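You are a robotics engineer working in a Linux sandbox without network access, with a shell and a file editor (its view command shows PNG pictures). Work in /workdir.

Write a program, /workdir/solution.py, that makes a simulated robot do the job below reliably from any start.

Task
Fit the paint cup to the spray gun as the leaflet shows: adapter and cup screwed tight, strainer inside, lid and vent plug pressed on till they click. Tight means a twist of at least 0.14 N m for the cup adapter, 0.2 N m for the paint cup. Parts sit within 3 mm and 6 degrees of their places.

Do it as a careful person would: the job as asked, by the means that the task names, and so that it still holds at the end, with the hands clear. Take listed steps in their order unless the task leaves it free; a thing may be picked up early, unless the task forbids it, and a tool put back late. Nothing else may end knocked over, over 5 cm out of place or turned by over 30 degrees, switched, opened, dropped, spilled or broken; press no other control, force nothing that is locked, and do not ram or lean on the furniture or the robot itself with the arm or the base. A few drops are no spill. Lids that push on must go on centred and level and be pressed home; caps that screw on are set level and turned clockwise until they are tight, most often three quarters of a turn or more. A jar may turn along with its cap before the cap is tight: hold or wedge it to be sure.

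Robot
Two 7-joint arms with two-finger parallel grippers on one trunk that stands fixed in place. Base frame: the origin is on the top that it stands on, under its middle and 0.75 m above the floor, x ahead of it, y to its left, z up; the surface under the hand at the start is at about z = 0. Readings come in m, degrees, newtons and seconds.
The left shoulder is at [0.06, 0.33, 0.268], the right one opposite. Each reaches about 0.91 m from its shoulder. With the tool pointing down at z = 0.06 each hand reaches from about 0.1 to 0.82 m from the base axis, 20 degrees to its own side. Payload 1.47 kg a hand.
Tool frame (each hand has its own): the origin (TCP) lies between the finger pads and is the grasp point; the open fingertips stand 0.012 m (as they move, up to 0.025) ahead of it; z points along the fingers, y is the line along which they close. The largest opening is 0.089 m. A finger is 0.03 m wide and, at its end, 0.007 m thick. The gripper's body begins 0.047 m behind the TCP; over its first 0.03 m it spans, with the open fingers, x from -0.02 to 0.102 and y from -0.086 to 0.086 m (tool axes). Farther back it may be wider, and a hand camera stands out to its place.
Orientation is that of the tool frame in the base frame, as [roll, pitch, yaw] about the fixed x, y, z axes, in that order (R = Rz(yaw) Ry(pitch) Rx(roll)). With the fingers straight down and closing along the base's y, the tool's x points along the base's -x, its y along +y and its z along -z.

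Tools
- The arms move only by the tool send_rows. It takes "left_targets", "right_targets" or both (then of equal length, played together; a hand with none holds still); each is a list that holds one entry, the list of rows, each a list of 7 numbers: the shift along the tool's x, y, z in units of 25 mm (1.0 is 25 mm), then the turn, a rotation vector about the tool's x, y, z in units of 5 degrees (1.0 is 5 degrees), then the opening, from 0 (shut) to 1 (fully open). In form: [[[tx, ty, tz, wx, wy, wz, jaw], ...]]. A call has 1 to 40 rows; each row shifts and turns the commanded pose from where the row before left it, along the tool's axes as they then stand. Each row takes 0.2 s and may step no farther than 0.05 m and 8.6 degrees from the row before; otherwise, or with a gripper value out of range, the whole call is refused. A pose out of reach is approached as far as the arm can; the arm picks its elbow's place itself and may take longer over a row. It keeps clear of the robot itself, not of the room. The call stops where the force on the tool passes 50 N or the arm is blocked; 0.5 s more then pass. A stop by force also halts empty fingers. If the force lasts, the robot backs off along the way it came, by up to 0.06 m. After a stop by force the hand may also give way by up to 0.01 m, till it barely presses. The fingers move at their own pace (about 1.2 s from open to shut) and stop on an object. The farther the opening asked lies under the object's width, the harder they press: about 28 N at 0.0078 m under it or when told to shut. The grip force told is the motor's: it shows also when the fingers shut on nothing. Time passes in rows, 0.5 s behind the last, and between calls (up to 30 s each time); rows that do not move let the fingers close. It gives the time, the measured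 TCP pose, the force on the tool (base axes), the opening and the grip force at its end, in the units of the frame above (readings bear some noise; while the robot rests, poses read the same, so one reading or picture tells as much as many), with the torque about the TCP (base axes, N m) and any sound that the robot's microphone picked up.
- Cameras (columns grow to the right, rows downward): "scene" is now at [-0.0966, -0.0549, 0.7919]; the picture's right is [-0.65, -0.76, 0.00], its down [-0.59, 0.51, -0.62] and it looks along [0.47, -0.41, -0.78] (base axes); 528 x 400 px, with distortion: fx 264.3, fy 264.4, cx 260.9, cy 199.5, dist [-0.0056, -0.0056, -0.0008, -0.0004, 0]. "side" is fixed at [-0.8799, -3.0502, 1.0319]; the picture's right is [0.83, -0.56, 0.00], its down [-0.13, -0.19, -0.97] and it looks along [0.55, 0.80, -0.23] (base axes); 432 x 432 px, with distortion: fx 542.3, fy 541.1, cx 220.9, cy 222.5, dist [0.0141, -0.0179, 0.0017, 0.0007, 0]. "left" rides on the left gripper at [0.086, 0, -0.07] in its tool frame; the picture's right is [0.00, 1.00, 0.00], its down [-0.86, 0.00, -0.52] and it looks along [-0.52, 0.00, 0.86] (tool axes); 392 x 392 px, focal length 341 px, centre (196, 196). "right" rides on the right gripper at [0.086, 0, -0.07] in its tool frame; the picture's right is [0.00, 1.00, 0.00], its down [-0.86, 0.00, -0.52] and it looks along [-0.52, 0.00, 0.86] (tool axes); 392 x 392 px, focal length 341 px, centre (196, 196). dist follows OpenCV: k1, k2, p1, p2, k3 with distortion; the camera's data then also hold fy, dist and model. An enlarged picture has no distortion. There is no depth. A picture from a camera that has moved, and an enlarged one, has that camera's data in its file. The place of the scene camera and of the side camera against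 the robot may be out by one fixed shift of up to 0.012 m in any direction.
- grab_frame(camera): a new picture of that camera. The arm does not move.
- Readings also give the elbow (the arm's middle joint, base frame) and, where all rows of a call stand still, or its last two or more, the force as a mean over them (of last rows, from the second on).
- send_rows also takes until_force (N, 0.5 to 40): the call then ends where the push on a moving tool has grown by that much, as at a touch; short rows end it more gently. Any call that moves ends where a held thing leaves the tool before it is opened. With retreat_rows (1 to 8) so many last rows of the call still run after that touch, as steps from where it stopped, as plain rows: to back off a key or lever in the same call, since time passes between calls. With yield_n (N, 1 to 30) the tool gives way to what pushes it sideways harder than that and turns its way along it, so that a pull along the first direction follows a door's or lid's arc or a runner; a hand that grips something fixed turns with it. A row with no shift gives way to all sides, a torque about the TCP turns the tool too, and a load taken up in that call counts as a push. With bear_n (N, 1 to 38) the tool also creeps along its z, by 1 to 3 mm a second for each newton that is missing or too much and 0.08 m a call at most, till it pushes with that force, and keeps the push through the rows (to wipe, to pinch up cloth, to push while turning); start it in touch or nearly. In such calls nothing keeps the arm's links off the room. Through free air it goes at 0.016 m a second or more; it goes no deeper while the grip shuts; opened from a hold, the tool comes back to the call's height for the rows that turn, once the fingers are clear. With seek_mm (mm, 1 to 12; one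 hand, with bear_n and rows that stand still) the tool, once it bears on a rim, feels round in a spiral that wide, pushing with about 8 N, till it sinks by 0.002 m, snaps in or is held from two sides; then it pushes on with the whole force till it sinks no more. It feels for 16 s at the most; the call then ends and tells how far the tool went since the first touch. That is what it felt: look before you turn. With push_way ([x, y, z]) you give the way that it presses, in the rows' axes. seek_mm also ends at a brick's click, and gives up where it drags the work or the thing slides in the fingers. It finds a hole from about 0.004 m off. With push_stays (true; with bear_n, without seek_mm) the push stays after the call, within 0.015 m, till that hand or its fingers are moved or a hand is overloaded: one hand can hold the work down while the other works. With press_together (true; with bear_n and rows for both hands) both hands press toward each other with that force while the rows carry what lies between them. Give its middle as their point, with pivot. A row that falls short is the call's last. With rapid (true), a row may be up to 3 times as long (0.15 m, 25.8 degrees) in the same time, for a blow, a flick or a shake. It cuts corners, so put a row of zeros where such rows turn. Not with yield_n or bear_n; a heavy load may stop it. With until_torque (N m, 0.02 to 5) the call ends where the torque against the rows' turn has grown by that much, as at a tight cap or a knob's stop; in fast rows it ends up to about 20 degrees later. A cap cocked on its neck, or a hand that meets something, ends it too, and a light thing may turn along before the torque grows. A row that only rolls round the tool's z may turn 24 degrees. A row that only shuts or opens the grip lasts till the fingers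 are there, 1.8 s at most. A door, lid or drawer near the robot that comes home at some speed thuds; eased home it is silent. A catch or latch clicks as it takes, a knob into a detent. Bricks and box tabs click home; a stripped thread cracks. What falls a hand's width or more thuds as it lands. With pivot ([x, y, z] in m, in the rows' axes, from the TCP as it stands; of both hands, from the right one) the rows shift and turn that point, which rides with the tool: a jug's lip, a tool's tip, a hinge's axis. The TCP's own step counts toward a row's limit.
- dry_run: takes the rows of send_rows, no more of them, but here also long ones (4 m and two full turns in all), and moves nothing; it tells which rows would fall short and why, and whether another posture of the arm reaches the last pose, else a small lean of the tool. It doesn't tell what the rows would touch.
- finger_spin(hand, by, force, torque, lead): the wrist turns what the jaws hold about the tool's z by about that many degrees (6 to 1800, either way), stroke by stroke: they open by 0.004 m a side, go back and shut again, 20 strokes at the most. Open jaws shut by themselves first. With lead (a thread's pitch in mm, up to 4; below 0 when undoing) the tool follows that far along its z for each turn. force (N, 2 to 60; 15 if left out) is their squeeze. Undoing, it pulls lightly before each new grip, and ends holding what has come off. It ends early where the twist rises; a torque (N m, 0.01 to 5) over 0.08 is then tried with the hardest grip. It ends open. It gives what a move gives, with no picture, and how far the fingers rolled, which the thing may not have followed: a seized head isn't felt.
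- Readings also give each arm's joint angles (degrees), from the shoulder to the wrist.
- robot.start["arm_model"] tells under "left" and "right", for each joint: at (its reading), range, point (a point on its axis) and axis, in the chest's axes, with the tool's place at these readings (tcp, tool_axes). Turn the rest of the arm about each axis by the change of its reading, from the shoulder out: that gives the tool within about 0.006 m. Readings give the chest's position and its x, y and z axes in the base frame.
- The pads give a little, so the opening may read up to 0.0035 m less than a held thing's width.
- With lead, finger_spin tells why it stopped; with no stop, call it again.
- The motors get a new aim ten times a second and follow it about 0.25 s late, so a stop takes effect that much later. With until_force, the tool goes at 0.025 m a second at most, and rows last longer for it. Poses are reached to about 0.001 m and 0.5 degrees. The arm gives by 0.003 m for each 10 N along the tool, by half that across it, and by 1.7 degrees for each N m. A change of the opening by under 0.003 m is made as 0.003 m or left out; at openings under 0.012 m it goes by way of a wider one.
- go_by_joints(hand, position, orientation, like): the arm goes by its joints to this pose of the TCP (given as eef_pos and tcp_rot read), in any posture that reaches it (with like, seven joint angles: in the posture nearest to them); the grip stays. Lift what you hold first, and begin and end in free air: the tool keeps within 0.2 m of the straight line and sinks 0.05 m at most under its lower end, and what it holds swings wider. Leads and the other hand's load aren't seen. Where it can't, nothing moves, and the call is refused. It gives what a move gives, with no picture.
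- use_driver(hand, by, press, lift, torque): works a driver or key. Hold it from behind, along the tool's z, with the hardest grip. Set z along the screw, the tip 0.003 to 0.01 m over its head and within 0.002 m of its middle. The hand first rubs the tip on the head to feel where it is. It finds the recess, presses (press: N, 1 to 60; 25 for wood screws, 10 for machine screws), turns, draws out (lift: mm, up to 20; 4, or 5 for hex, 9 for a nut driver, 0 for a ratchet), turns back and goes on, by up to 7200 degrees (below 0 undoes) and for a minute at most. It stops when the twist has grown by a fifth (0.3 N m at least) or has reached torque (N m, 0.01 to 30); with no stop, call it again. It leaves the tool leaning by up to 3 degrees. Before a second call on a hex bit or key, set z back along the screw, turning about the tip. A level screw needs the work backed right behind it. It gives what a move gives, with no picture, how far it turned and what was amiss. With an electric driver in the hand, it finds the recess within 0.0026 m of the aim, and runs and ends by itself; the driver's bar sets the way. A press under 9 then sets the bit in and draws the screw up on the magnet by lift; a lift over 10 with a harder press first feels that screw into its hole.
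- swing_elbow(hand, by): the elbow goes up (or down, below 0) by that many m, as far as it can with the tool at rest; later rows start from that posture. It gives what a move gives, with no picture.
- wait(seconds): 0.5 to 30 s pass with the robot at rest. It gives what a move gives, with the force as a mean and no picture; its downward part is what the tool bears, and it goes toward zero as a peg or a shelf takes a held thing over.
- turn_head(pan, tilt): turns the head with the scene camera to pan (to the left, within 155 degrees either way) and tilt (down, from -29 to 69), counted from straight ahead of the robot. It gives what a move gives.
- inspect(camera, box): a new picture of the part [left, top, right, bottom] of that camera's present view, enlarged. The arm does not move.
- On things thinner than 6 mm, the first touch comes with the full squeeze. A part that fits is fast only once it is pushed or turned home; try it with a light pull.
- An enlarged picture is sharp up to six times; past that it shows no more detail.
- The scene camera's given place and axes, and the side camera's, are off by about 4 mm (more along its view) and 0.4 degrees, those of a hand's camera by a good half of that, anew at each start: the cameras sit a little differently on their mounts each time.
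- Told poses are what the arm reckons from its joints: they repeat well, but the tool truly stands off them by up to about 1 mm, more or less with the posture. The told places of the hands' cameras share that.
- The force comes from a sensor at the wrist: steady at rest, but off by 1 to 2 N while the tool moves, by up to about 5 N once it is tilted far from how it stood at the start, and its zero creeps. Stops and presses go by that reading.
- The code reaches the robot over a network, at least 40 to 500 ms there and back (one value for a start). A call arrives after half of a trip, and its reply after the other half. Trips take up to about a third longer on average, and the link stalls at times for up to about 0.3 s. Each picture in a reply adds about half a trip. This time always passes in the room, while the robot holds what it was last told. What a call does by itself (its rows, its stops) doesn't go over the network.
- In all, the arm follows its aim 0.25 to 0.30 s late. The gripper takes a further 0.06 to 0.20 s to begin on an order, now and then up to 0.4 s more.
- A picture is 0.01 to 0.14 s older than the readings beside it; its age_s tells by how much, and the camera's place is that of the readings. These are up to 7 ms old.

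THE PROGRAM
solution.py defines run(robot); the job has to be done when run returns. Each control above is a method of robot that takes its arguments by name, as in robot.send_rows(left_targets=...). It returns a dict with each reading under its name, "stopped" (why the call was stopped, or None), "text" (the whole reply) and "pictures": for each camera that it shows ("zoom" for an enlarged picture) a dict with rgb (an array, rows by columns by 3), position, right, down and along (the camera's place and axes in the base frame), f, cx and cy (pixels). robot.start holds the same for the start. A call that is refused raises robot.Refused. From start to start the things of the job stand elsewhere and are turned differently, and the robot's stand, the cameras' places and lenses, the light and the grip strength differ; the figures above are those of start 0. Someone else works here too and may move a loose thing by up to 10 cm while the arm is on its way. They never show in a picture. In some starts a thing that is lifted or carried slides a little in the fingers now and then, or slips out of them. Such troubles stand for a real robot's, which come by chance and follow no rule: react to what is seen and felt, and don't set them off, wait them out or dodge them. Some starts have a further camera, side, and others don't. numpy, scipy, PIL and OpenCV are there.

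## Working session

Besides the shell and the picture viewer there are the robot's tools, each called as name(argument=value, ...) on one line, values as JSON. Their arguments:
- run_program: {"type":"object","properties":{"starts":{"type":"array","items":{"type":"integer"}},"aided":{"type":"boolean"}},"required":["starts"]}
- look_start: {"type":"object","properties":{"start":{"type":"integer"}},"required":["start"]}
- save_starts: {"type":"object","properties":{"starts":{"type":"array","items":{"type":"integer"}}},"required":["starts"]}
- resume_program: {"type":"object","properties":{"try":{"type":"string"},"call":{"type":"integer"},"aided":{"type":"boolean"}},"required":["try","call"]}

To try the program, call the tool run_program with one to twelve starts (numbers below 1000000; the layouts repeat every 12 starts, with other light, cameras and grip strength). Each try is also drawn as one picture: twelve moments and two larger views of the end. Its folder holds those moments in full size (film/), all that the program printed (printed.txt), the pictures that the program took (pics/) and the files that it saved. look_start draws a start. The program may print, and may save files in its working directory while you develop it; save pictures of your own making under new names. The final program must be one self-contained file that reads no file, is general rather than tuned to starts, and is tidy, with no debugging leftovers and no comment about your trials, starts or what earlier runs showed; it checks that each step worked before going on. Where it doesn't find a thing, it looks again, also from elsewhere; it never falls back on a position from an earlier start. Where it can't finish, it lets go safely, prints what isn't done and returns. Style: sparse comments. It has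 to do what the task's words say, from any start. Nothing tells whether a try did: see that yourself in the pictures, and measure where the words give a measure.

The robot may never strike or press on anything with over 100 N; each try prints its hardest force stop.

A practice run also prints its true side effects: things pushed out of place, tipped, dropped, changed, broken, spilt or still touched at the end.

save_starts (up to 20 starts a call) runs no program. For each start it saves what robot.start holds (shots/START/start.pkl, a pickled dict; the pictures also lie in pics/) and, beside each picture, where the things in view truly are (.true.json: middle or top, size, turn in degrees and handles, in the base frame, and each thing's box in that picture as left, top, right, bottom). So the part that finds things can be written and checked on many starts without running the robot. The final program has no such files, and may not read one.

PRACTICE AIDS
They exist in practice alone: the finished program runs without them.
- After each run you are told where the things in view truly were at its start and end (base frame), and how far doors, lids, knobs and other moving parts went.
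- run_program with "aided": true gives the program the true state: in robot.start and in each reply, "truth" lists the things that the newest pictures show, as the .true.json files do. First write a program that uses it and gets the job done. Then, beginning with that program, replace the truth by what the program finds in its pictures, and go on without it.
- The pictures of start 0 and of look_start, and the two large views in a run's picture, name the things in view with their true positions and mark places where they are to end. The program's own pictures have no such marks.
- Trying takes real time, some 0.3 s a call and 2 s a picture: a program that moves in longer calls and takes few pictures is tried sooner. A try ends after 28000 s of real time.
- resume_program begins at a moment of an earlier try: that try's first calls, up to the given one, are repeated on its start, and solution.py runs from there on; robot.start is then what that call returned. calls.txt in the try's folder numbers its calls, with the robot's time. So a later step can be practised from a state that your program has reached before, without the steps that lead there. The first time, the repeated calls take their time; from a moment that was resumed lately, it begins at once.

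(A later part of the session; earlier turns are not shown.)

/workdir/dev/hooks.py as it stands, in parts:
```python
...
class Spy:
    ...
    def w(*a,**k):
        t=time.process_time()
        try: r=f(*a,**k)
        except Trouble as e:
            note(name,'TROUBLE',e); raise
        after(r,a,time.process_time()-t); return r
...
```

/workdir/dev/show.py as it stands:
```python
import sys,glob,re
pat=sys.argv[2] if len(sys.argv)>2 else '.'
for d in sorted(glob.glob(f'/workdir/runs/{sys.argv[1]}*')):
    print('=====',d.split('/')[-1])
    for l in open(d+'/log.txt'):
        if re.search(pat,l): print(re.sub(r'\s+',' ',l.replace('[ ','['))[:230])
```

run_program(starts=[12,13,14,15,16,17,18,19,20,21,22,23], aided=true)

```text
start 12: the program ran to its end; ended at 792 s after 446 calls; force stops 0; side effects: none; picture: runs/022_start12/film.png
truly, at the start (base frame, m): spray gun middle [0.27, -0.294, 0.098], turned -93.0 degrees; paint strainer middle [0.34, -0.196, 0.017], turned -16.0 degrees; cup adapter middle [0.192, -0.206, 0.021], turned 1.0 degrees; paint cup middle [0.289, -0.428, 0.05], turned -93.0 degrees; cup lid middle [0.21, -0.429, 0.016], turned 168.0 degrees; webcam middle [0.351, 0.108, 0.044], turned 90.0 degrees; desk calendar middle [0.565, 0.095, 0.064], turned 94.0 degrees; spray gun board middle [0.239, -0.302, 0.015], turned -93.0 degrees; purple tape roll middle [0.511, -0.432, 0.023], turned 90.0 degrees; spray gun leaflet middle [0.648, -0.25, 0.133], turned -90.0 degrees; computer monitor power button middle [0.491, 0.303, 0.084], slid to -0.0 (shut 0.0, open 0.004); portable hard drive middle [0.29, 0.24, 0.011], turned 98.0 degrees
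truly, at the end (base frame, m): spray gun middle [0.274, -0.293, 0.098], turned -92.0 degrees; cup adapter middle [0.275, -0.278, 0.185], turned 124.0 degrees; paint cup middle [0.275, -0.278, 0.234], turned 58.0 degrees; cup lid middle [0.275, -0.278, 0.275], turned 36.0 degrees; vent plug middle [0.275, -0.278, 0.285], turned -71.0 degrees
truly, parts that move: computer monitor power button slides from 0 (shut) to 4 (open) mm: -0 at the start, -0 to -0 on the way, -0 at the end
Looking again: the cup lid slipped out of the hand.
The adapter, strainer, cup, lid and vent plug are fitted.

start 13: the program ran to its end; ended at 1029 s after 648 calls; force stops 0; side effects: gun vent on the floor; picture: runs/022_start13/film.png
truly, at the start (base frame, m): spray gun middle [0.299, -0.278, 0.098], turned -93.0 degrees; paint strainer middle [0.225, -0.258, 0.025], turned 136.0 degrees; cup adapter middle [0.262, -0.102, 0.013], turned 51.0 degrees; paint cup middle [0.318, -0.413, 0.05], turned -93.0 degrees; cup lid middle [0.188, -0.433, 0.013], turned 64.0 degrees; vent plug middle [0.218, -0.301, 0.016], turned 128.0 degrees; desk calendar middle [0.565, 0.095, 0.064], turned 94.0 degrees; webcam middle [0.351, 0.108, 0.044], turned 90.0 degrees; purple tape roll middle [0.511, -0.432, 0.023], turned 90.0 degrees; computer monitor power button middle [0.491, 0.303, 0.084], slid to -0.0 (shut 0.0, open 0.004); spray gun leaflet middle [0.649, -0.262, 0.133], turned -90.0 degrees; spray gun board middle [0.269, -0.287, 0.015], turned -93.0 degrees; computer mouse middle [0.465, 0.27, 0.019], turned 170.0 degrees
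truly, at the end (base frame, m): spray gun middle [0.296, -0.278, 0.098], turned -96.0 degrees; paint strainer middle [0.298, -0.264, 0.199], turned -163.0 degrees; cup adapter middle [0.298, -0.264, 0.185], turned -29.0 degrees; paint cup middle [0.298, -0.264, 0.234], turned 34.0 degrees; cup lid middle [0.298, -0.264, 0.275], turned 67.0 degrees; vent plug middle [0.548, 0.084, -0.742], turned -54.0 degrees
truly, parts that move: computer monitor power button slides from 0 (shut) to 4 (open) mm: -0 at the start, -0 to -0 on the way, -0 at the end
Looking again: the vent plug slipped out of the hand.
Looking again: the vent plug is not to be found.
Looking again: the vent plug is not to be found.
Looking again: the vent plug is not to be found.
Looking again: the vent plug is not to be found.
Stopped, as the vent plug is not to be found. Not fitted: vent plug.

start 14: the program ran to its end; ended at 825 s after 490 calls; force stops 0; side effects: none; picture: runs/022_start14/film.png
truly, at the start (base frame, m): spray gun middle [0.308, -0.3, 0.098], turned -89.0 degrees; paint strainer middle [0.223, -0.147, 0.017], turned -98.0 degrees; cup adapter middle [0.285, -0.195, 0.021], turned 10.0 degrees; paint cup middle [0.336, -0.432, 0.05], turned -89.0 degrees; cup lid middle [0.196, -0.406, 0.016], turned 116.0 degrees; purple tape roll middle [0.511, -0.432, 0.023], turned 90.0 degrees; webcam middle [0.351, 0.108, 0.044], turned 90.0 degrees; spray gun board middle [0.278, -0.31, 0.015], turned -89.0 degrees; desk calendar middle [0.565, 0.095, 0.064], turned 94.0 degrees; spray gun leaflet middle [0.648, -0.25, 0.133], turned -90.0 degrees
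truly, at the end (base frame, m): spray gun middle [0.31, -0.297, 0.098], turned -88.0 degrees; paint strainer middle [0.311, -0.282, 0.199], turned 153.0 degrees; cup adapter middle [0.31, -0.282, 0.185], turned 50.0 degrees; paint cup middle [0.31, -0.282, 0.234], turned -123.0 degrees; cup lid middle [0.31, -0.282, 0.275], turned 177.0 degrees; vent plug middle [0.31, -0.282, 0.285], turned 56.0 degrees
Looking again: the cup adapter is not where it was.
The adapter, strainer, cup, lid and vent plug are fitted.

start 15: the program ran to its end; ended at 925 s after 532 calls; force stops 0; side effects: none; picture: runs/022_start15/film.png
truly, at the start (base frame, m): spray gun middle [0.35, -0.299, 0.098], turned -177.0 degrees; cup adapter middle [0.345, -0.211, 0.021], turned -64.0 degrees; paint cup middle [0.325, -0.419, 0.05], turned -94.0 degrees; cup lid middle [0.18, -0.379, 0.015], turned -32.0 degrees; vent plug middle [0.293, -0.179, 0.016], turned 96.0 degrees; purple tape roll middle [0.511, -0.432, 0.023], turned 90.0 degrees; webcam middle [0.351, 0.108, 0.044], turned 90.0 degrees; spray gun board middle [0.279, -0.292, 0.015], turned -94.0 degrees; desk calendar middle [0.565, 0.095, 0.064], turned 94.0 degrees
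truly, at the end (base frame, m): spray gun middle [0.351, -0.295, 0.098], turned 171.0 degrees; cup adapter middle [0.366, -0.298, 0.185], turned 64.0 degrees; paint cup middle [0.366, -0.298, 0.234], turned 139.0 degrees; cup lid middle [0.366, -0.298, 0.275], turned -103.0 degrees; vent plug middle [0.366, -0.298, 0.285], turned 131.0 degrees
truly, parts that move: computer monitor power button slides from 0 (shut) to 4 (open) mm: -0 at the start, -0 to -0 on the way, -0 at the end
Looking again: the paint strainer cannot be brought to its place as it was held.
Looking again: the vent plug does not sit right.
The adapter, strainer, cup, lid and vent plug are fitted.

start 16: the program ran to its end; ended at 843 s after 475 calls; force stops 0; side effects: none; picture: runs/022_start16/film.png
truly, at the start (base frame, m): spray gun middle [0.331, -0.289, 0.098], turned -98.0 degrees; paint strainer middle [0.223, -0.234, 0.025], turned 41.0 degrees; cup adapter middle [0.283, -0.171, 0.021], turned 147.0 degrees; paint cup middle [0.283, -0.433, 0.036], turned -92.0 degrees; cup lid middle [0.181, -0.376, 0.016], turned -34.0 degrees; vent plug middle [0.196, -0.312, 0.016], turned -48.0 degrees; webcam middle [0.351, 0.108, 0.044], turned 90.0 degrees; desk calendar middle [0.565, 0.095, 0.064], turned 94.0 degrees; spray gun leaflet middle [0.648, -0.25, 0.133], turned -90.0 degrees; spray gun board middle [0.266, -0.302, 0.015], turned -90.0 degrees; computer monitor power button middle [0.491, 0.303, 0.084], slid to -0.0 (shut 0.0, open 0.004); portable hard drive middle [0.29, 0.24, 0.011], turned 98.0 degrees; computer mouse middle [0.465, 0.27, 0.019], turned 170.0 degrees
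truly, at the end (base frame, m): spray gun middle [0.331, -0.288, 0.098], turned -99.0 degrees; cup adapter middle [0.333, -0.273, 0.185], turned 104.0 degrees; paint cup middle [0.333, -0.273, 0.234], turned -93.0 degrees; cup lid middle [0.333, -0.273, 0.275], turned 101.0 degrees; vent plug middle [0.333, -0.273, 0.285], turned 64.0 degrees
truly, parts that move: computer monitor power button slides from 0 (shut) to 4 (open) mm: -0 at the start, -0 to -0 on the way, -0 at the end
Looking again: the paint cup is not where it was.
The adapter, strainer, cup, lid and vent plug are fitted.

start 17: the program ran to its end; ended at 805 s after 441 calls; force stops 0; side effects: none; picture: runs/022_start17/film.png
truly, at the start (base frame, m): spray gun middle [0.331, -0.27, 0.098], turned 106.0 degrees; cup adapter middle [0.242, -0.086, 0.012], turned 109.0 degrees; paint cup middle [0.303, -0.577, 0.028], turned 92.0 degrees; cup lid middle [0.163, -0.426, 0.013], turned 19.0 degrees; vent plug middle [0.247, -0.148, 0.015], turned 128.0 degrees; webcam middle [0.351, 0.108, 0.044], turned 90.0 degrees; desk calendar middle [0.565, 0.095, 0.064], turned 94.0 degrees; spray gun leaflet middle [0.648, -0.25, 0.133], turned -90.0 degrees; computer monitor power button middle [0.491, 0.303, 0.084], slid to -0.0 (shut 0.0, open 0.004)
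truly, at the end (base frame, m): spray gun middle [0.332, -0.27, 0.098], turned 107.0 degrees; paint strainer middle [0.337, -0.284, 0.199], turned -147.0 degrees; cup adapter middle [0.337, -0.284, 0.185], turned 36.0 degrees; paint cup middle [0.337, -0.284, 0.234], turned 0.0 degrees; cup lid middle [0.337, -0.284, 0.275], turned 11.0 degrees; vent plug middle [0.337, -0.284, 0.285], turned 65.0 degrees
truly, parts that move: computer monitor power button slides from 0 (shut) to 4 (open) mm: -0 at the start, -0 to -0 on the way, -0 at the end
The adapter, strainer, cup, lid and vent plug are fitted.

start 18: the program ran to its end; ended at 759 s after 437 calls; force stops 0; side effects: none; picture: runs/022_start18/film.png
truly, at the start (base frame, m): spray gun middle [0.326, -0.292, 0.098], turned 150.0 degrees; paint strainer middle [0.249, -0.163, 0.025], turned -134.0 degrees; cup adapter middle [0.3, -0.183, 0.027], turned -86.0 degrees; paint cup middle [0.34, -0.574, 0.028], turned 95.0 degrees; vent plug middle [0.194, -0.268, 0.02], turned -86.0 degrees; desk calendar middle [0.565, 0.095, 0.064], turned 94.0 degrees; webcam middle [0.351, 0.108, 0.044], turned 90.0 degrees; spray gun leaflet middle [0.648, -0.25, 0.133], turned -90.0 degrees; computer monitor power button middle [0.491, 0.303, 0.084], slid to -0.0 (shut 0.0, open 0.004); computer mouse middle [0.465, 0.27, 0.019], turned 170.0 degrees; portable hard drive middle [0.29, 0.24, 0.011], turned 98.0 degrees
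truly, at the end (base frame, m): spray gun middle [0.333, -0.298, 0.098], turned 152.0 degrees; cup adapter middle [0.347, -0.305, 0.185], turned -151.0 degrees; paint cup middle [0.347, -0.305, 0.234], turned 154.0 degrees; cup lid middle [0.347, -0.305, 0.275], turned 20.0 degrees; vent plug middle [0.347, -0.305, 0.285], turned 34.0 degrees
truly, parts that move: computer monitor power button slides from 0 (shut) to 4 (open) mm: -0 at the start, -0 to -0 on the way, -0 at the end
Looking again: the vent plug does not sit right.
The adapter, strainer, cup, lid and vent plug are fitted.

start 19: the program ran to its end; ended at 752 s after 455 calls; force stops 0; side effects: none; picture: runs/022_start19/film.png
truly, at the start (base frame, m): spray gun middle [0.312, -0.261, 0.098], turned 52.0 degrees; paint strainer middle [0.178, -0.188, 0.025], turned -24.0 degrees; cup adapter middle [0.188, -0.27, 0.021], turned -6.0 degrees; paint cup middle [0.328, -0.397, 0.05], turned -81.0 degrees; vent plug middle [0.213, -0.098, 0.007], turned -63.0 degrees; purple tape roll middle [0.511, -0.432, 0.023], turned 90.0 degrees; webcam middle [0.351, 0.108, 0.044], turned 90.0 degrees; spray gun board middle [0.253, -0.285, 0.015], turned -81.0 degrees; desk calendar middle [0.565, 0.095, 0.064], turned 94.0 degrees
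truly, at the end (base frame, m): spray gun middle [0.312, -0.261, 0.098], turned 51.0 degrees; paint strainer middle [0.303, -0.272, 0.199], turned -7.0 degrees; cup adapter middle [0.303, -0.273, 0.185], turned -118.0 degrees; paint cup middle [0.303, -0.273, 0.234], turned -153.0 degrees; cup lid middle [0.303, -0.273, 0.275], turned -176.0 degrees; vent plug middle [0.303, -0.273, 0.285], turned -64.0 degrees
truly, parts that move: computer monitor power button slides from 0 (shut) to 4 (open) mm: -0 at the start, -0 to -0 on the way, -0 at the end
The adapter, strainer, cup, lid and vent plug are fitted.

start 20: the program ran to its end; ended at 1146 s after 686 calls; force stops 0; side effects: none; picture: runs/022_start20/film.png
truly, at the start (base frame, m): spray gun middle [0.2, -0.011, 0.098], turned -92.0 degrees; paint strainer middle [0.18, 0.097, 0.025], turned -1.0 degrees; cup adapter middle [0.296, 0.126, 0.013], turned -11.0 degrees; paint cup middle [0.184, -0.246, 0.028], turned -94.0 degrees; cup lid middle [0.114, -0.17, 0.016], turned 93.0 degrees; vent plug middle [0.124, -0.032, 0.016], turned -118.0 degrees; spray gun leaflet middle [0.598, 0.0, 0.133], turned -90.0 degrees; purple tape roll middle [0.461, -0.182, 0.023], turned 90.0 degrees; webcam middle [0.301, 0.358, 0.044], turned 90.0 degrees; desk calendar middle [0.515, 0.345, 0.064], turned 94.0 degrees; spray gun board middle [0.17, -0.02, 0.015], turned -92.0 degrees
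truly, at the end (base frame, m): spray gun middle [0.201, -0.01, 0.098], turned -93.0 degrees; paint cup middle [0.202, 0.005, 0.234], turned -84.0 degrees; cup lid middle [0.202, 0.005, 0.275], turned -153.0 degrees; vent plug middle [0.202, 0.005, 0.285], turned 60.0 degrees
truly, parts that move: computer monitor power button slides from 0 (shut) to 4 (open) mm: -0 at the start, -0 to -0 on the way, -0 at the end
Looking again: the paint cup does not sit right.
Looking again: the vent plug is not where it was.
Looking again: the vent plug does not sit right.
The adapter, strainer, cup, lid and vent plug are fitted.

start 21: the program ran to its end; ended at 839 s after 490 calls; force stops 0; side effects: none; picture: runs/022_start21/film.png
truly, at the start (base frame, m): spray gun middle [0.275, -0.286, 0.098], turned -97.0 degrees; cup adapter middle [0.188, -0.302, 0.021], turned -103.0 degrees; paint cup middle [0.285, -0.421, 0.05], turned -97.0 degrees; cup lid middle [0.187, -0.427, 0.016], turned -110.0 degrees; vent plug middle [0.202, -0.211, 0.016], turned 41.0 degrees; webcam middle [0.351, 0.108, 0.044], turned 90.0 degrees
truly, at the end (base frame, m): spray gun middle [0.275, -0.285, 0.098], turned -97.0 degrees; paint strainer middle [0.277, -0.27, 0.199], turned 19.0 degrees; cup adapter middle [0.277, -0.27, 0.185], turned 46.0 degrees; paint cup middle [0.277, -0.27, 0.234], turned -103.0 degrees; cup lid middle [0.277, -0.27, 0.275], turned -45.0 degrees; vent plug middle [0.277, -0.27, 0.285], turned 102.0 degrees
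truly, parts that move: computer monitor power button slides from 0 (shut) to 4 (open) mm: -0 at the start, -0 to -0 on the way, -0 at the end
The adapter, strainer, cup, lid and vent plug are fitted.

start 22: the program ran to its end; ended at 1085 s after 509 calls; force stops 0; side effects: none; picture: runs/022_start22/film.png
truly, at the start (base frame, m): spray gun middle [0.18, -0.06, 0.098], turned -90.0 degrees; paint strainer middle [0.082, 0.106, 0.006], turned -12.0 degrees; cup adapter middle [0.037, -0.139, 0.017], turned -164.0 degrees; paint cup middle [0.225, -0.307, 0.028], turned -96.0 degrees; cup lid middle [0.087, -0.23, 0.014], turned 149.0 degrees; spray gun leaflet middle [0.548, -0.05, 0.133], turned -90.0 degrees; purple tape roll middle [0.411, -0.232, 0.023], turned 90.0 degrees; desk calendar middle [0.465, 0.295, 0.064], turned 94.0 degrees
truly, at the end (base frame, m): spray gun middle [0.179, -0.06, 0.098], turned -91.0 degrees; paint strainer middle [0.18, -0.045, 0.199], turned -24.0 degrees; cup adapter middle [0.18, -0.045, 0.185], turned 44.0 degrees; paint cup middle [0.18, -0.045, 0.234], turned 145.0 degrees; cup lid middle [0.086, -0.23, 0.014], turned 149.0 degrees; vent plug middle [0.101, -0.032, 0.016], turned -132.0 degrees
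Looking again: the cup lid cannot be taken where it lies.
Looking again: the cup lid cannot be taken where it lies.
Looking again: the cup lid cannot be taken where it lies.
Looking again: the cup lid cannot be taken where it lies.
Looking again: the cup lid cannot be taken where it lies.
Stopped, as the cup lid cannot be taken where it lies. Not fitted: cup lid, vent plug.

start 23: the program ran to its end; ended at 1174 s after 550 calls; force stops 0; side effects: none; picture: runs/022_start23/film.png
truly, at the start (base frame, m): spray gun middle [0.291, -0.228, 0.098], turned -147.0 degrees; paint strainer middle [0.198, -0.131, 0.025], turned -47.0 degrees; cup adapter middle [0.163, -0.175, 0.021], turned 113.0 degrees; paint cup middle [0.367, -0.497, 0.028], turned -69.0 degrees; cup lid middle [0.212, -0.411, 0.016], turned -96.0 degrees; vent plug middle [0.177, -0.351, 0.016], turned -164.0 degrees; webcam middle [0.351, 0.108, 0.044], turned 90.0 degrees; desk calendar middle [0.565, 0.095, 0.064], turned 94.0 degrees; spray gun leaflet middle [0.648, -0.25, 0.133], turned -90.0 degrees; spray gun board middle [0.225, -0.275, 0.015], turned -85.0 degrees; portable hard drive middle [0.29, 0.24, 0.011], turned 98.0 degrees; computer monitor power button middle [0.491, 0.303, 0.084], slid to -0.0 (shut 0.0, open 0.004)
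truly, at the end (base frame, m): spray gun middle [0.291, -0.228, 0.098], turned -147.0 degrees; paint strainer middle [0.303, -0.22, 0.199], turned 111.0 degrees; cup adapter middle [0.304, -0.22, 0.185], turned 56.0 degrees; paint cup middle [0.304, -0.22, 0.234], turned 105.0 degrees; cup lid middle [0.304, -0.22, 0.275], turned 84.0 degrees; vent plug middle [0.223, -0.273, 0.016], turned -3.0 degrees
truly, parts that move: computer monitor power button slides from 0 (shut) to 4 (open) mm: -0 at the start, -0 to -0 on the way, -0 at the end
Looking again: the vent plug is not where it was.
Looking again: the vent plug cannot be taken where it lies.
Looking again: the vent plug cannot be taken where it lies.
Looking again: the vent plug cannot be taken where it lies.
Looking again: the vent plug cannot be taken where it lies.
Stopped, as the vent plug cannot be taken where it lies. Not fitted: vent plug.
```

```bash
cd /workdir; python dev/show.py 022 'TROUBLE|REFUSED|stopped|trust|_slid|Traceback' | grep -v "finger_spin stopped" | cut -c1-170 | awk '!/TROUBLE/ || !seen[$1 $2]++'
```

```text
===== 022_start12
[107 166s] fit 11 held_slid share 0.65 [0.65] [270.58 -277.6 180.47] z[-0. 0. 1.] moved [-0.93 -0.36 1.53] [-0.06 0.4 0. ] 
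[149 331s] fit 16 held_slid share 0.74 [0.74] [340.55 -195.27 78.5 ] z[-0. -0. 1.] moved [-1.06 0.22 0.94] [-0.2 0.4 -0. ] 
[204 402s] fit 25 held_slid share 0.89 [0.89] [271.2 -276.66 266.46] z[-0.01 0. 1. ] moved [-2.04 0.16 0.38] [0.19 0.41 -0. ] 
[228 442s] send_rows stopped: stopped in row 3 (right hand): it sank and bears again, or is held from two sides; the commanded pose is now t 
[228 442s] text: time: 400.3 | the right tool went since the first touch: [-0.0011, -0.0008, -0.0037] | stopped in row 3 (right hand): it sank and bears again, or is held
[268 592s] go_by_joints stopped: stopped (right hand): the held thing left the tool; the commanded pose is now the measured one 
[269 593s] follow TROUBLE the cup lid slipped out of the hand 
[314 653s] fit 40 held_slid share 0.84 [0.84] [285.4 -458.48 54.87] z[0.28 -0.05 0.96] moved [-0.14 -0.15 0.19] [ 0.23 -16.4 0.07] 
===== 022_start13
[252 430s] fit 26 held_slid share 0.74 [0.74] [306.17 -285.24 234.38] z[0. -0. 1.] moved [-1.74 0.03 0.74] [0.06 0.41 -0. ] 
[297 578s] fit 32 held_slid share 0.88 [0.88] [296.34 -265.17 327.95] z[0. -0. 1.] moved [-2.12 0.23 0.01] [-0.04 0.1 0. ] 
[356 678s] go_by_joints stopped: stopped (right hand): the held thing left the tool; the commanded pose is now the measured one 
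[357 680s] follow TROUBLE the vent plug slipped out of the hand 
[358 680s] go_by_joints stopped: stopped (right hand): the held thing left the tool; the commanded pose is now the measured one 
[358 680s] follow TROUBLE the right arm left its way (stopped (right hand): the held thing left the tool; the commanded pose is now the measured one) 
[399 726s] face TROUBLE no place to look from 
[405 731s] face TROUBLE no place to look from 
[418 744s] face TROUBLE no place to look from 
[418 745s] face TROUBLE no place to look from 
[429 757s] face TROUBLE no place to look from 
[460 791s] face TROUBLE no place to look from 
[471 801s] face TROUBLE no place to look from 
[483 815s] face TROUBLE no place to look from 
[494 826s] face TROUBLE no place to look from 
[517 850s] face TROUBLE no place to look from 
[526 859s] locate TROUBLE the vent plug is not to be found 
[537 873s] face TROUBLE no place to look from 
[569 909s] face TROUBLE no place to look from 
[578 917s] locate TROUBLE the vent plug is not to be found 
[590 928s] face TROUBLE no place to look from 
[621 962s] face TROUBLE no place to look from 
[628 968s] face TROUBLE no place to look from 
[643 982s] face TROUBLE no place to look from 
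===== 022_start14
[83 117s] pick TROUBLE the cup adapter is not where it was 
[392 718s] fit 41 held_slid share 0.64 [0.64] [266.62 -208.49 70.29] z[-0.46 -0.87 0.19] moved [1.42 -0.14 4.24] [0. 8.79 0.02] 
[461 813s] send_rows stopped: stopped in row 3 (right hand): it sank and bears again, or is held from two sides; the commanded pose is now t 
[461 813s] text: time: 786.2 | the right tool went since the first touch: [-0.0014, 0.0029, -0.0046] | stopped in row 3 (right hand): it sank and bears again, or is held 
===== 022_start15
[151 337s] fit 15 held_slid share 0.75 [0.75] [225.77 -209.88 68.43] z[-0.06 -0.04 1. ] moved [-0.1 -0.17 -1.08] [0.07 -3.96 0.01] 
[158 346s] fit 16 held_slid share 0.68 [0.68] [369.47 -302.2 251.73] z[-0.24 0.23 0.94] moved [-1.13 -0.11 1.71] [-0.04 -19.52 -0.01] 
[163 357s] fit 17 held_slid share 0.70 [0.7] [365.73 -299.03 261.31] z[-0.1 0.11 0.99] moved [-0.01 0.06 -9.03] [0.04 8.28 -0.01] 
[171 373s] bring TROUBLE the paint strainer cannot be brought to its place as it was held 
[217 417s] fit 23 held_slid share 0.83 [0.83] [167.58 -73.07 63.12] z[0.84 -0.53 0.12] moved [-1.85 -0.01 1.56] [0.02 -1.99 0.12] 
[234 443s] fit 27 held_slid share 0.82 [0.82] [365.38 -298.64 204.57] z[0.01 -0.02 1. ] moved [1.42 0.05 1.98] [-0.04 -1.53 -0. ] 
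[283 502s] fit 33 held_slid share 0.81 [0.81] [360.95 -297.95 266.34] z[-0. -0. 1.] moved [-3.11 0.15 1.28] [-0.27 0.21 0. ] 
[463 834s] check_on_gun TROUBLE the vent plug does not sit right 
[495 866s] fit 59 held_slid share 0.84 [0.84] [366.49 -298.35 336.48] z[-0. -0. 1.] moved [-3.1 -0.12 4.88] [-0.02 -0.28 0. ] 
===== 022_start16
[175 338s] fit 19 held_slid share 0.72 [0.72] [332.09 -271.75 206.73] z[0.03 -0.05 1. ] moved [0.83 -0.28 0.27] [0.08 2.96 -0. ] 
[205 370s] pick TROUBLE the paint cup is not where it was 
[240 412s] fit 26 held_slid share 0.82 [0.82] [272.26 -407.98 92.93] z[0.14 -0.99 0. ] moved [-1.47 -0.15 0.67] [-0. 0.99 0.34] 
[247 425s] fit 27 held_slid share 0.78 [0.78] [332.39 -273.21 267.35] z[0. 0. 1.] moved [-0.78 0.67 -0.61] [0.18 -0.04 0. ] 
[271 478s] send_rows stopped: stopped in row 3 (right hand): it sank and bears again, or is held from two sides; the commanded pose is now t 
[271 478s] text: time: 451.8 | the right tool went since the first touch: [0.0002, 0.0001, -0.0033] | stopped in row 3 (right hand): it sank and bears again, or is held f
===== 022_start17
[255 438s] fit 24 held_slid share 0.70 [0.7] [330.09 -576.58 87.72] z[-1. -0.04 -0.03] moved [-0.07 -0.08 -1.89] [0. -1.25 -0.08] 
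[288 505s] send_rows stopped: stopped in row 3 (right hand): it sank and bears again, or is held from two sides; the commanded pose is now t 
[288 505s] text: time: 514.2 | the right tool went since the first touch: [0.0005, -0.0002, -0.0037] | stopped in row 3 (right hand): it sank and bears again, or is held 
===== 022_start18
[140 279s] fit 15 held_slid share 0.60 [0.6] [250.95 -165.29 68.03] z[-0.07 0.07 1. ] moved [-0.2 -0.23 -0.2 ] [-0.04 -6.06 -0. ] 
[155 297s] fit 19 held_slid share 0.79 [0.79] [341.02 -301.46 203.21] z[-0.13 0.08 0.99] moved [-1.01 -0.15 3.2 ] [0.04 8.77 -0.01] 
[177 327s] send_rows stopped: stopped in row 3 (right hand): it sank and bears again, or is held from two sides; the commanded pose is now t 
[177 327s] text: time: 307.6 | the right tool went since the first touch: [-0.0021, -0.0001, -0.0179] | stopped in row 3 (right hand): it sank and bears again, or is held
[326 632s] fit 42 held_slid share 0.81 [0.81] [194.52 -268.9 70. ] z[-0.01 0.04 1. ] moved [0.37 0.12 0.42] [0.01 2.09 -0. ] 
[332 641s] fit 43 held_slid share 0.82 [0.82] [340.22 -300.88 338.24] z[-0.01 0.01 1. ] moved [-0.18 -0.5 -2.26] [-0.14 0.72 0. ] 
[364 695s] check_on_gun TROUBLE the vent plug does not sit right 
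[396 728s] fit 53 held_slid share 0.75 [0.75] [345.33 -304.55 336.94] z[0.01 0.02 1. ] moved [-3.36 0.08 4.8 ] [-0.06 -0.34 -0. ] 
===== 022_start19
[213 377s] fit 18 held_slid share 0.71 [0.71] [302.25 -273.71 249.89] z[0. 0. 1.] moved [-0.23 0.24 2.75] [0.06 -0.06 0. ] 
[336 596s] REFUSED go_by_joints it found no way there; nothing moved [100. 46. -135. 150. -72. 9. 46.] 
[344 608s] fit 34 held_slid share 0.78 [0.78] [302.59 -272.43 332.32] z[0.01 -0. 1. ] moved [-0.46 0.01 -4.43] [0.02 -0.34 0. ] 
===== 022_start20
[254 400s] fit 24 held_slid share 0.71 [0.71] [226.07 -242.84 85.58] z[-1. 0.07 0.01] moved [-0.51 -0.29 1.39] [-0. 0.06 -0.06] 
[262 413s] fit 25 held_slid share 0.74 [0.74] [199.55 2.63 267.38] z[0.02 0.03 1. ] moved [1.09 -0.18 0.17] [-0.09 1.93 0. ] 
[300 535s] check_on_gun TROUBLE the paint cup does not sit right 
[365 617s] fit 38 held_slid share 0.80 [0.8] [198.25 2.86 331.87] z[-0. 0.01 1. ] moved [-0.49 0.62 -4.63] [-0.05 0.36 0. ] 
[446 751s] pick TROUBLE the vent plug is not where it was 
[593 962s] send_rows stopped: stopped in row 3 (right hand): it sank and bears again, or is held from two sides; the commanded pose is now t 
[593 962s] text: time: 1023.4 | the right tool went since the first touch: [0.0029, 0.0013, -0.0043] | stopped in row 3 (right hand): it sank and bears again, or is held 
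[604 972s] check_on_gun TROUBLE the vent plug does not sit right 
[642 1006s] fit 63 held_slid share 0.83 [0.83] [201.84 4.69 336.93] z[0. -0. 1.] moved [-2.85 0.11 4.48] [-0.02 -0.28 0. ] 
===== 022_start21
===== 022_start22
[126 210s] follow TROUBLE the right arm left its way (None) 
[319 528s] fit 26 held_slid share 0.67 [0.67] [217.8 -306.77 153.42] z[0.99 -0.1 -0. ] moved [0.97 -0.4 -0.14] [0. -0.08 -0.34] 
[349 604s] send_rows stopped: stopped in row 3 (right hand): it sank and bears again, or is held from two sides; the commanded pose is now t 
[349 604s] text: time: 613.1 | the right tool went since the first touch: [-0.0018, 0.0003, -0.0044] | stopped in row 3 (right hand): it sank and bears again, or is held 
[367 754s] fetch TROUBLE the cup lid cannot be taken where it lies 
[394 849s] fetch TROUBLE the cup lid cannot be taken where it lies 
[421 937s] fetch TROUBLE the cup lid cannot be taken where it lies 
[445 1017s] fetch TROUBLE the cup lid cannot be taken where it lies 
[475 1107s] fetch TROUBLE the cup lid cannot be taken where it lies 
[501 1187s] fetch TROUBLE the cup lid cannot be taken where it lies 
===== 022_start23
[223 401s] fit 19 held_slid share 0.74 [0.74] [305.03 -218.77 250.22] z[-0. -0.01 1. ] moved [-0.83 -0.05 1.49] [-0.09 -0.26 -0. ] 
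[270 458s] fit 26 held_slid share 0.80 [0.8] [323.26 -501.09 85.07] z[0.93 0.37 0. ] moved [-0.61 0.06 0.59] [-0. 0.17 -0.03] 
[374 700s] fit 39 held_slid share 0.71 [0.71] [303.51 -219.3 281.72] z[0.07 -0.01 1. ] moved [-0.49 -0.09 0.18] [-0.21 4.29 0.02] 
[403 745s] pick TROUBLE the vent plug is not where it was 
[433 832s] fetch TROUBLE the vent plug cannot be taken where it lies 
[460 913s] fetch TROUBLE the vent plug cannot be taken where it lies 
[487 991s] fetch TROUBLE the vent plug cannot be taken where it lies 
[513 1067s] fetch TROUBLE the vent plug cannot be taken where it lies 
[545 1151s] fetch TROUBLE the vent plug cannot be taken where it lies 
```

```bash
cd /workdir && cat > dev/t38.py <<'EOF'
import re,sys,glob,numpy as np
for d in sorted(glob.glob(f'/workdir/runs/{sys.argv[1]}*')):
    L=open(d+'/log.txt').read().split('\n'); out=[]
    for a,b in zip(L,L[1:]):
        m=re.search(r'fit (\d+) (\w+) share ([\d.]+)',a); e=re.search(r'err \[(.*?)\] tilt ([\d.]+) (\d+)',b)
        if m and e:
            v=np.array(e.group(1).split(),float); dt=float(e.group(2))-float(e.group(3))
            if np.linalg.norm(v)>float(sys.argv[2]) or abs(dt)>3: out.append(f'{m.group(1)}{m.group(2)[:1]}{"S" if "slid" in m.group(2) else ""}:{m.group(3)}{v.round(1).tolist()}/{dt:.0f}'.replace(' ',''))
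    print(d.split('start')[1],*out)
EOF
python dev/t38.py 022 1.9; python dev/show.py 022_start15 '^\[4[2-9][0-9]|^\[5' | cut -c1-170
```

```text
12
13
14 6p:0.01[54.5,22.5,-0.4]/-0 12h:0.72[0.6,-1.0,1.7]/-1 41hS:0.64[-0.8,-2.8,-3.8]/-11 43p:0.90[-1.5,-1.5,0.3]/0
15 16hS:0.68[1.5,-1.3,-0.5]/15 17hS:0.70[-1.9,0.8,7.9]/-16 27hS:0.82[1.6,-2.0,-2.7]/0 28h:0.81[0.9,-2.3,-2.2]/-2 53h:0.87[-0.6,-0.3,1.8]/0 58p:0.88[3.6,-1.5,5.1]/0
16 23p:0.46[1.4,-1.9,0.1]/0
17
18 15hS:0.60[-0.2,-1.1,0.7]/5 16h:0.68[-0.9,-0.3,0.0]/-5 18h:0.70[-0.5,0.1,0.1]/-5 19hS:0.79[-2.1,0.8,-3.2]/2 20h:0.75[-2.1,0.9,-2.7]/-2 21h:0.75[-2.2,1.3,-3.1]/-1 43hS:0.82[0.1,-0.8,1.8]/-1 45h:0.82[0.4,-0.5,2.0]/-1 46h:0.79[0.9,-0.6,2.0]/-3 47h:0.79[1.0,-1.5,2.6]/-3 52p:0.85[-1.9,2.9,5.4]/1
19 42h:0.81[0.6,-0.8,1.7]/-1 45h:0.87[0.2,0.5,2.1]/0 47h:0.82[-0.2,0.2,2.2]/0
20 47p:0.00[-10.8,-107.7,-0.7]/0 62p:0.88[-0.5,3.0,5.0]/0
21
22
23 42p:0.00[-45.5,-77.1,-0.6]/0
===== 022_start15
[55 74s] fit 3 id_cup share 0.73 [0.66 0.79] [325.47 -419.76 8.57] z[-0. 0. 1.] moved [0.76 -0.41 0.52] [-0.26 -0.04 0. ] 
[55 74s] colour 0.94217986 spot [324.68 -419.16 58.05] centre [325.44 -419.57 50.52] tilt 0.3 2.2s 
[422 763s] fit 50 sight_stack share 0.63 [0.63] [360.6 -297.13 176.03] z[0. 0. 1.] moved [-0.91 -1.02 0.03] [-0. 0. 0.] 
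[423 764s] fit 51 held share 0.84 [0.84] [361.23 -296.77 301.91] z[0. 0.01 1. ] moved [-0.04 0.06 -0.02] [0. -0.12 0. ] 
[423 764s] err [0.26 0.33 1.5 ] tilt 0.6 0 0.6s 
[429 770s] fit 52 held share 0.87 [0.87] [360.73 -297.46 287.99] z[0. -0. 1.] moved [-0.03 -0.03 0. ] [0. 0. 0.] 
[429 770s] err [-0.24 0.53 1.59] tilt 0.2 0 0.5s 
[433 775s] touch {} load [-0.74 0.1 105.99] F [-1.6 -0.1 -0.4] M [-0.09 0.05 0.05] 
[439 781s] fit 53 held share 0.87 [0.87] [360.42 -298.39 287.24] z[-0. 0.01 1. ] moved [0.03 0.06 -0.01] [0.01 0.1 0.01] 
[439 781s] err [-0.61 -0.33 1.84] tilt 0.4 0 0.6s 
[442 785s] touch {} load [-0.64 -0.05 105.01] F [-1.5 -0.1 -1.2] M [-0.07 0.05 0.02] 
[443 809s] touch {'bear_n': 6, 'seek_mm': 3} load [-7.23 1.61 101.86] F [-3.5 1.3 5.3] M [-0.14 0.14 0.01] 
[443 809s] text: time: 797.7 | the left tool went since the first touch: [0.0052, -0.0004, -0.0002] 
[447 813s] == done insert 
[447 819s] route 6 2.4s 
[450 823s] joint miss [-12.91 0.02 13.52 -0.14 -0.87 -0.52 0.44] 
[463 834s] fit 54 check_on_gun share 0.64 [0.64] [366.06 -297.06 276.51] z[0.01 -0.02 1. ] moved [5.57 -0.13 0.51] [1.2 0.68 -0. ] 
[463 834s] err [0.17 0.74 0.11] tilt 1.4 0 
[463 834s] check_on_gun TROUBLE the vent plug does not sit right 
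[463 834s] fasten TROUBLE the vent plug does not sit right 
[467 838s] board [278.16 -292.26 8.11] z[0. -0. 1.] 0.3s 
[474 843s] board [278.21 -292.72 8.15] z[0. -0. 1.] 0.3s 
[474 844s] gun (array([365.77, -298.45, 176. ]), array([-0.99, 0.15, -0. ])) 1.1s 
[481 851s] fit 55 <genexpr> share 0.70 [0.75 0.64] [365.17 -298.79 280.18] z[0.03 0.02 1. ] moved [-0.35 -0.18 5.18] [-0.98 1.47 -0. ] 
[481 851s] err [-0.58 -0.62 3.78] tilt 1.8 0 
[481 851s] fit 56 <genexpr> share 0.69 [0.76 0.61] [365.09 -298.81 280.44] z[0.03 0.01 1. ] moved [-0.43 -0.22 4.43] [-0.82 1.47 -0. ] 
[481 851s] err [-0.66 -0.67 4.03] tilt 1.7 0 
[481 851s] fit 57 <genexpr> share 0.72 [0.75 0.69] [365.05 -298.27 281.4 ] z[0.02 -0.02 1. ] moved [-0.5 0.01 -0.6 ] [0.98 1.3 -0. ] 
[481 851s] err [-0.73 -0.44 5. ] tilt 1.6 0 
[481 851s] saved s481.pkl 
[481 851s] grasp 1.50 right (np.int64(0), np.int64(190)) hold [-0. 0. 33.48] gape 29 pick 0.17 [365.81 -298.85 314.87] z[-0.02 0.02 -1. ] [32. -33. -18. 121. -9. 92. 43.]
[487 857s] fit 58 pick share 0.88 [0.88] [369.63 -299.53 281.46] z[-0.01 0. 1. ] moved [4.29 -1.08 0.06] [-1.07 -1.77 -0.04] 
[487 857s] err [3.55 -1.52 5.06] tilt 0.5 0 
[495 866s] fit 59 held_slid share 0.84 [0.84] [366.49 -298.35 336.48] z[-0. -0. 1.] moved [-3.1 -0.12 4.88] [-0.02 -0.28 0. ] 
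[495 866s] err [0.47 -0.36 0.08] tilt 0.1 0 0.6s 
[495 866s] == done pick vent plug 
[498 873s] fit 60 held share 0.76 [0.76] [365.23 -298.78 335.8 ] z[0. -0. 1.] moved [-0.1 0.12 0.06] [-0.01 0.03 0.01] 
[498 873s] err [0.23 0.22 0.4 ] tilt 0.0 0 0.7s 
[498 873s] vantage [0. -0. 0.] 
[501 877s] fit 61 sight_stack share 0.79 [0.79] [365.78 -297.58 176.02] z[0. 0. 1.] moved [0.02 0.89 0.02] [-0.01 0. -0. ] 
[502 878s] fit 62 held share 0.79 [0.79] [365.54 -298.79 301.92] z[-0.01 -0.01 1. ] moved [0.14 0.03 -0.01] [-0.02 0.7 0.02] 
[502 878s] err [0.44 0.15 0.52] tilt 0.7 0 0.6s 
[506 883s] fit 63 held share 0.81 [0.81] [365.6 -297.56 288.57] z[0.01 0. 1. ] moved [-0.11 -0.05 -0.02] [-0.02 0.03 0.02] 
[506 883s] err [0.66 0.47 0.17] tilt 0.4 1 0.6s 
[510 888s] touch {} load [-0.65 -0.22 100.87] F [0.4 0.2 1.4] M [-0.03 0.08 0.02] 
[513 891s] == done insert 
[517 894s] fit 64 check_on_gun share 0.54 [0.54] [366.76 -298.14 276.38] z[-0.03 0.02 1. ] moved [0.7 -0.39 0.38] [-1.12 -1.65 0. ] 
[517 894s] err [0.49 0.05 -0.02] tilt 2.0 0 
[520 899s] touch {} tip [-0.2 0.35 119.64] F [0. 0. 1.] M [0. 0.05 0.02] 
[521 902s] touch {'bear_n': 14} tip [-0.57 -0.22 118.94] F [-1.5 -0.7 13.9] M [-0.01 0.04 0.02] 
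[522 905s] send_rows heard snap 
[522 905s] touch {'bear_n': 22} tip [-1.25 -0.52 117.94] F [-2.1 -1.9 21.4] M [-0.06 0.1 0.02] 
[528 910s] fit 65 check_on_gun share 0.56 [0.56] [366.62 -298.01 275.51] z[-0.01 0.02 1. ] moved [-0.01 0.11 0.5 ] [-1. -0.84 -0. ] 
[528 910s] err [0.48 0.16 0.1 ] tilt 1.3 0 
[528 910s] == done fasten vent plug 
[528 910s] saved s528.pkl 
[532 914s] end 
```

```bash
cd /workdir && cat > dev/t39.py <<'EOF'
import re,sys,glob,numpy as np
np.set_printoptions(precision=1,suppress=True)
for d in sorted(glob.glob(f'/workdir/runs/{sys.argv[1]}*')):
    full=open(d+'/full.txt').read().split('--- ')[1:]; C={int(c.split()[0]):c for c in full}
    def rd(n,k,side): return np.array(re.search(side+'_'+k+r': \[(.*?)\]',C[n]).group(1).split(','),float)
    print('==',d[-7:]); seq=[]
    for l in open(d+'/log.txt'):
        m=re.match(r'\[(\d+) .*touch (\{.*?\}) load \[(.*?)\]',l)
        if m:
            n=int(m.group(1)); side='left' if 'left_targets' in C[n][:80] else 'right'; w=np.array(m.group(3).split(),float)
            if w[2]<-50: continue
            if not seq or n!=seq[-1][0]+1: k=n-1; base=rd(k,'ft_force',side)
            seq.append((n,'S' if 'seek' in m.group(2) else '',w[2],rd(n,'ft_force',side)-base,rd(n,'eef_pos',side)*1000))
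        if 'done insert' in l:
            if len(seq)>1: print(' | '.join(f"{s[1]}{s[2]:.1f} F{s[3]} {(s[4]-seq[-1][4])[:2]}" for s in seq))
            seq=[]
EOF
python dev/t39.py 022;  python dev/show.py 022_start20 '^\[(2[6-9]|3[0-4])[0-9]' | cut -c1-170
```

```text
== start12
25.5 F[-0.2 -0.4  0.4] [0.5 0.9] | 25.4 F[-0.1 -0.2  0.8] [0.6 0.7] | 25.6 F[ 0.1 -0.2  0.2] [0.5 0.7] | 25.5 F[-0.4 -0.2  0.5] [0.5 0.6] | S21.4 F[0.1 2.7 0.4] [0. 0.]
== start13
99.8 F[-0.2  0.2  0.1] [0.4 0.5] | 92.9 F[-0.1  0.4  1.5] [0. 0.]
== start14
24.6 F[-0.4  0.1  0.2] [ 0.  -0.1] | 24.2 F[-0.2 -0.2  0.4] [0. 0.]
105.3 F[0.6 0.7 0.2] [ 1.9 -2.2] | 106.3 F[0.6 0.1 0.1] [ 1.4 -3. ] | S102.1 F[3.8 1.5 1.5] [0. 0.]
== start15
7.7 F[ 0.1 -0.5 -0.4] [0.1 0.3] | 3.6 F[0.1 0.1 0.7] [0. 0.]
24.3 F[ 0.3 -0.6  0.4] [ 0.3 -0.4] | 24.4 F[-0.1 -0.6  0.9] [0. 0.]
106.0 F[-0.1  0.4  0.7] [-5.2 -0.1] | 105.0 F[ 0.1  0.4 -0.3] [-5.2  0.2] | S101.9 F[-1.9  1.8  6.2] [0. 0.]
== start16
26.0 F[0.2 0.  1.1] [0.3 0.8] | 26.0 F[-0.5  0.   1.3] [-0.2  0.3] | 25.2 F[-0.4 -0.7 -0.1] [-0.4 -0.6] | 25.6 F[ 0.1 -0.7  1.1] [-0.8  0.1] | S21.7 F[-1.6 -2.2  0.8] [0. 0.]
== start17
22.4 F[-0.3 -0.1 -0.1] [ 0.6 -0.6] | 6.0 F[-0.5 -0.3  0.6] [0. 0.]
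26.1 F[-0.1  0.1  1.1] [-0.8  1.6] | 26.1 F[-0.1  0.   0.9] [-0.7  1.4] | 26.1 F[0.  0.4 0.9] [-0.3  0.7] | 25.9 F[-0.4  0.2  0.4] [-0.6  0.7] | S21.8 F[ 0.5 -1.5  0.3] [0. 0.]
== start18
21.8 F[-0.5  0.   0.2] [ 2.9 -0.8] | 21.9 F[-0.3  0.1  0.6] [ 3.1 -0.7] | 21.1 F[-0.4  0.2  0.3] [ 2.  -0.2] | 21.1 F[-0.6 -0.3  0.7] [ 2.  -0.1] | S3.0 F[-0.1  0.   0.5] [0. 0.]
99.0 F[ 0.1  0.2 -0.2] [ 0.  -0.5] | 92.1 F[-0.1  0.1  0.7] [0. 0.]
106.2 F[ 1.5 -0.4 -0.5] [-6.9  3.2] | 106.5 F[ 0.1 -0.6  0.1] [-6.7  3.7] | S102.8 F[-1.4 -2.4  4.9] [0. 0.]
== start19
106.3 F[-0.4  0.2  0.2] [ 0.8 -0.5] | 102.3 F[0.7 0.1 1.4] [0.1 0.1] | 102.3 F[0.6 0.  1.3] [0. 0.]
== start20
-1.3 F[-0.3 -0.6  1. ] [ 0.8 -0.3] | -1.3 F[-0.6 -0.8  1.3] [ 0.8 -0.2] | -1.7 F[-0.4 -0.1  0.5] [0. 0.]
105.5 F[ 0.4 -0.6  0.7] [-3.  -0.7] | 105.5 F[ 0.  -0.3  0.8] [-3.3 -0.9] | S101.1 F[-0.3  0.7  1. ] [0. 0.]
104.9 F[0.1 0.2 0.2] [-0.2 -0.3] | 100.3 F[-0.3 -0.7  1.5] [0. 0.]
== start21
104.9 F[0.3 1.1 0.6] [-0.2  0. ] | 105.0 F[0.  1.3 0.8] [-0.4 -0.2] | 103.7 F[-0.1  0.6 -0.5] [0.4 0. ] | 101.0 F[0.  0.2 0.6] [0. 0.]
== start22
25.7 F[-0.1  0.   0.4] [1.9 0.3] | 25.7 F[ 0.1 -0.2  0.7] [2.  0.3] | 25.9 F[-0.1 -0.2  0.9] [ 1.5 -0.4] | 25.9 F[0.2 0.1 0.7] [ 1.8 -0.4] | S21.4 F[-0.7 -4.4  0.1] [0. 0.]
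== start23
99.3 F[ 0.  -0.3  0.2] [ 2.8 -0.3] | 93.0 F[0.2 0.  1. ] [0. 0.]
===== 022_start20
[262 413s] fit 25 held_slid share 0.74 [0.74] [199.55 2.63 267.38] z[0.02 0.03 1. ] moved [1.09 -0.18 0.17] [-0.09 1.93 0. ] 
[262 413s] err [-0.6 0. 0.3] tilt 2.2 2 0.8s 
[262 413s] vantage None 
[266 418s] fit 26 sight_stack share 0.68 [0.68] [199.91 3. 175.99] z[-0. 0. 1.] moved [-1.03 -1.67 -0.01] [-0.24 -0.23 0. ] 
[270 424s] fit 27 held share 0.74 [0.74] [199.41 2.88 266.88] z[0.02 0.03 1. ] moved [-0.56 0.12 0.28] [0.03 0.33 0.02] 
[270 424s] err [0.26 0.21 0.8 ] tilt 2.2 2 0.8s 
[276 431s] fit 28 held share 0.72 [0.72] [200.01 2.68 221.07] z[-0. -0. 1.] moved [0.01 -0.12 0. ] [-0.05 -0.06 -0.04] 
[276 431s] err [-0.11 -0.4 0.02] tilt 0.2 0 0.8s 
[280 438s] touch {} load [-0.05 0.78 21.31] F [1.1 0.3 1. ] M [0.06 0. -0.04] 
[283 441s] == done insert 
[291 448s] fit 29 check_on_gun share 0.72 [0.72] [202.02 3.85 197.01] z[-0.01 -0. 1. ] moved [1.98 0.69 0.01] [0. -0.39 0. ] 
[291 448s] err [0.74 -0.15 -0.04] tilt 0.4 0 
[295 531s] finger_spin stopped: the twist at the wrist rose to the torque asked for 
[295 531s] spin 1320.0000000000002 rolled 1090.0 strokes 8 [200.3 4.8 268.9] [-0.02 0.04 -0.01] 
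[300 535s] fit 30 check_on_gun share 0.76 [0.76] [198.36 1.5 192.47] z[0. 0. 1.] moved [-3.29 -2.18 0.47] [-0.23 0.11 0. ] 
[300 535s] err [-0.56 -0.33 0.42] tilt 0.3 0 
[300 535s] check_on_gun TROUBLE the paint cup does not sit right 
[300 535s] fasten TROUBLE the paint cup does not sit right 
[303 538s] board [167.84 -20.92 8.02] z[-0. -0. 1.] 0.3s 
[312 546s] board [167.98 -20.72 8.04] z[0. 0. 1.] 0.3s 
[312 547s] gun (array([197.35, 1.56, 176. ]), array([-0.07, -1. , -0. ])) 1.0s 
[319 553s] fit 31 <genexpr> share 0.73 [0.74 0.73] [200.15 1.36 193.18] z[-0.01 0. 1. ] moved [2.5 -0.02 1.17] [-0.24 -0.4 0. ] 
[319 553s] err [0.85 -0.46 1.12] tilt 0.5 0 
[319 553s] fit 32 <genexpr> share 0.73 [0.74 0.73] [200.13 1.37 193.22] z[-0.01 0. 1. ] moved [2.49 -0.01 -3.78] [-0.24 -0.4 0. ] 
[319 553s] err [0.84 -0.45 1.17] tilt 0.5 0 
[319 553s] fit 33 <genexpr> share 0.20 [0.18 0.22] [199.95 1.69 214.02] z[-0.01 -0. 1. ] moved [2.38 -0.01 -0.98] [0.18 -0.3 -0. ] 
[319 553s] err [0.73 -0.45 21.97] tilt 0.3 0 
[319 553s] saved s319.pkl 
[325 559s] fit 34 check_on_gun share 0.68 [0.68] [198.36 2.95 192.45] z[0. -0. 1.] moved [-1.68 1.41 -0.73] [0.26 0.15 0. ] 
[325 559s] err [-0.53 0.77 0.4 ] tilt 0.3 0 
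[329 577s] finger_spin stopped: the twist at the wrist rose to the torque asked for 
[329 577s] spin 402.2485132532548 rolled 1.0 strokes 2 [198. 2.3 269.2] [0.02 0.02 -0.01] 
[334 580s] fit 35 check_on_gun share 0.62 [0.62] [198.41 3.13 192.11] z[0. -0.01 1. ] moved [0.02 0.14 0.11] [0.31 0.11 -0. ] 
[334 580s] err [-0.51 0.9 0.06] tilt 0.3 0 
[334 580s] == done fasten paint cup 
[334 580s] saved s334.pkl 
[334 582s] grasp 3.08 left (np.int64(0), np.int64(310)) hold [-0. 0. 23.96] gape 75 pick 0.47 [113.42 -170.92 31.97] z[0. -0. -1.] [ 36. 26. 52. 118. -28. 48. -127.] 1.4s
[339 588s] joint miss [7.62 -0.1 -7.64 0.15 -0.01 -0.14 0.19] 
[348 594s] fit 36 pick share 0.81 [0.81] [113.7 -169.65 8.03] z[0.01 -0.01 1. ] moved [0.35 1.16 0.02] [0.85 0.62 0. ] 
[348 594s] err [-0.22 0.24 -0.47] tilt 1.1 0 
```

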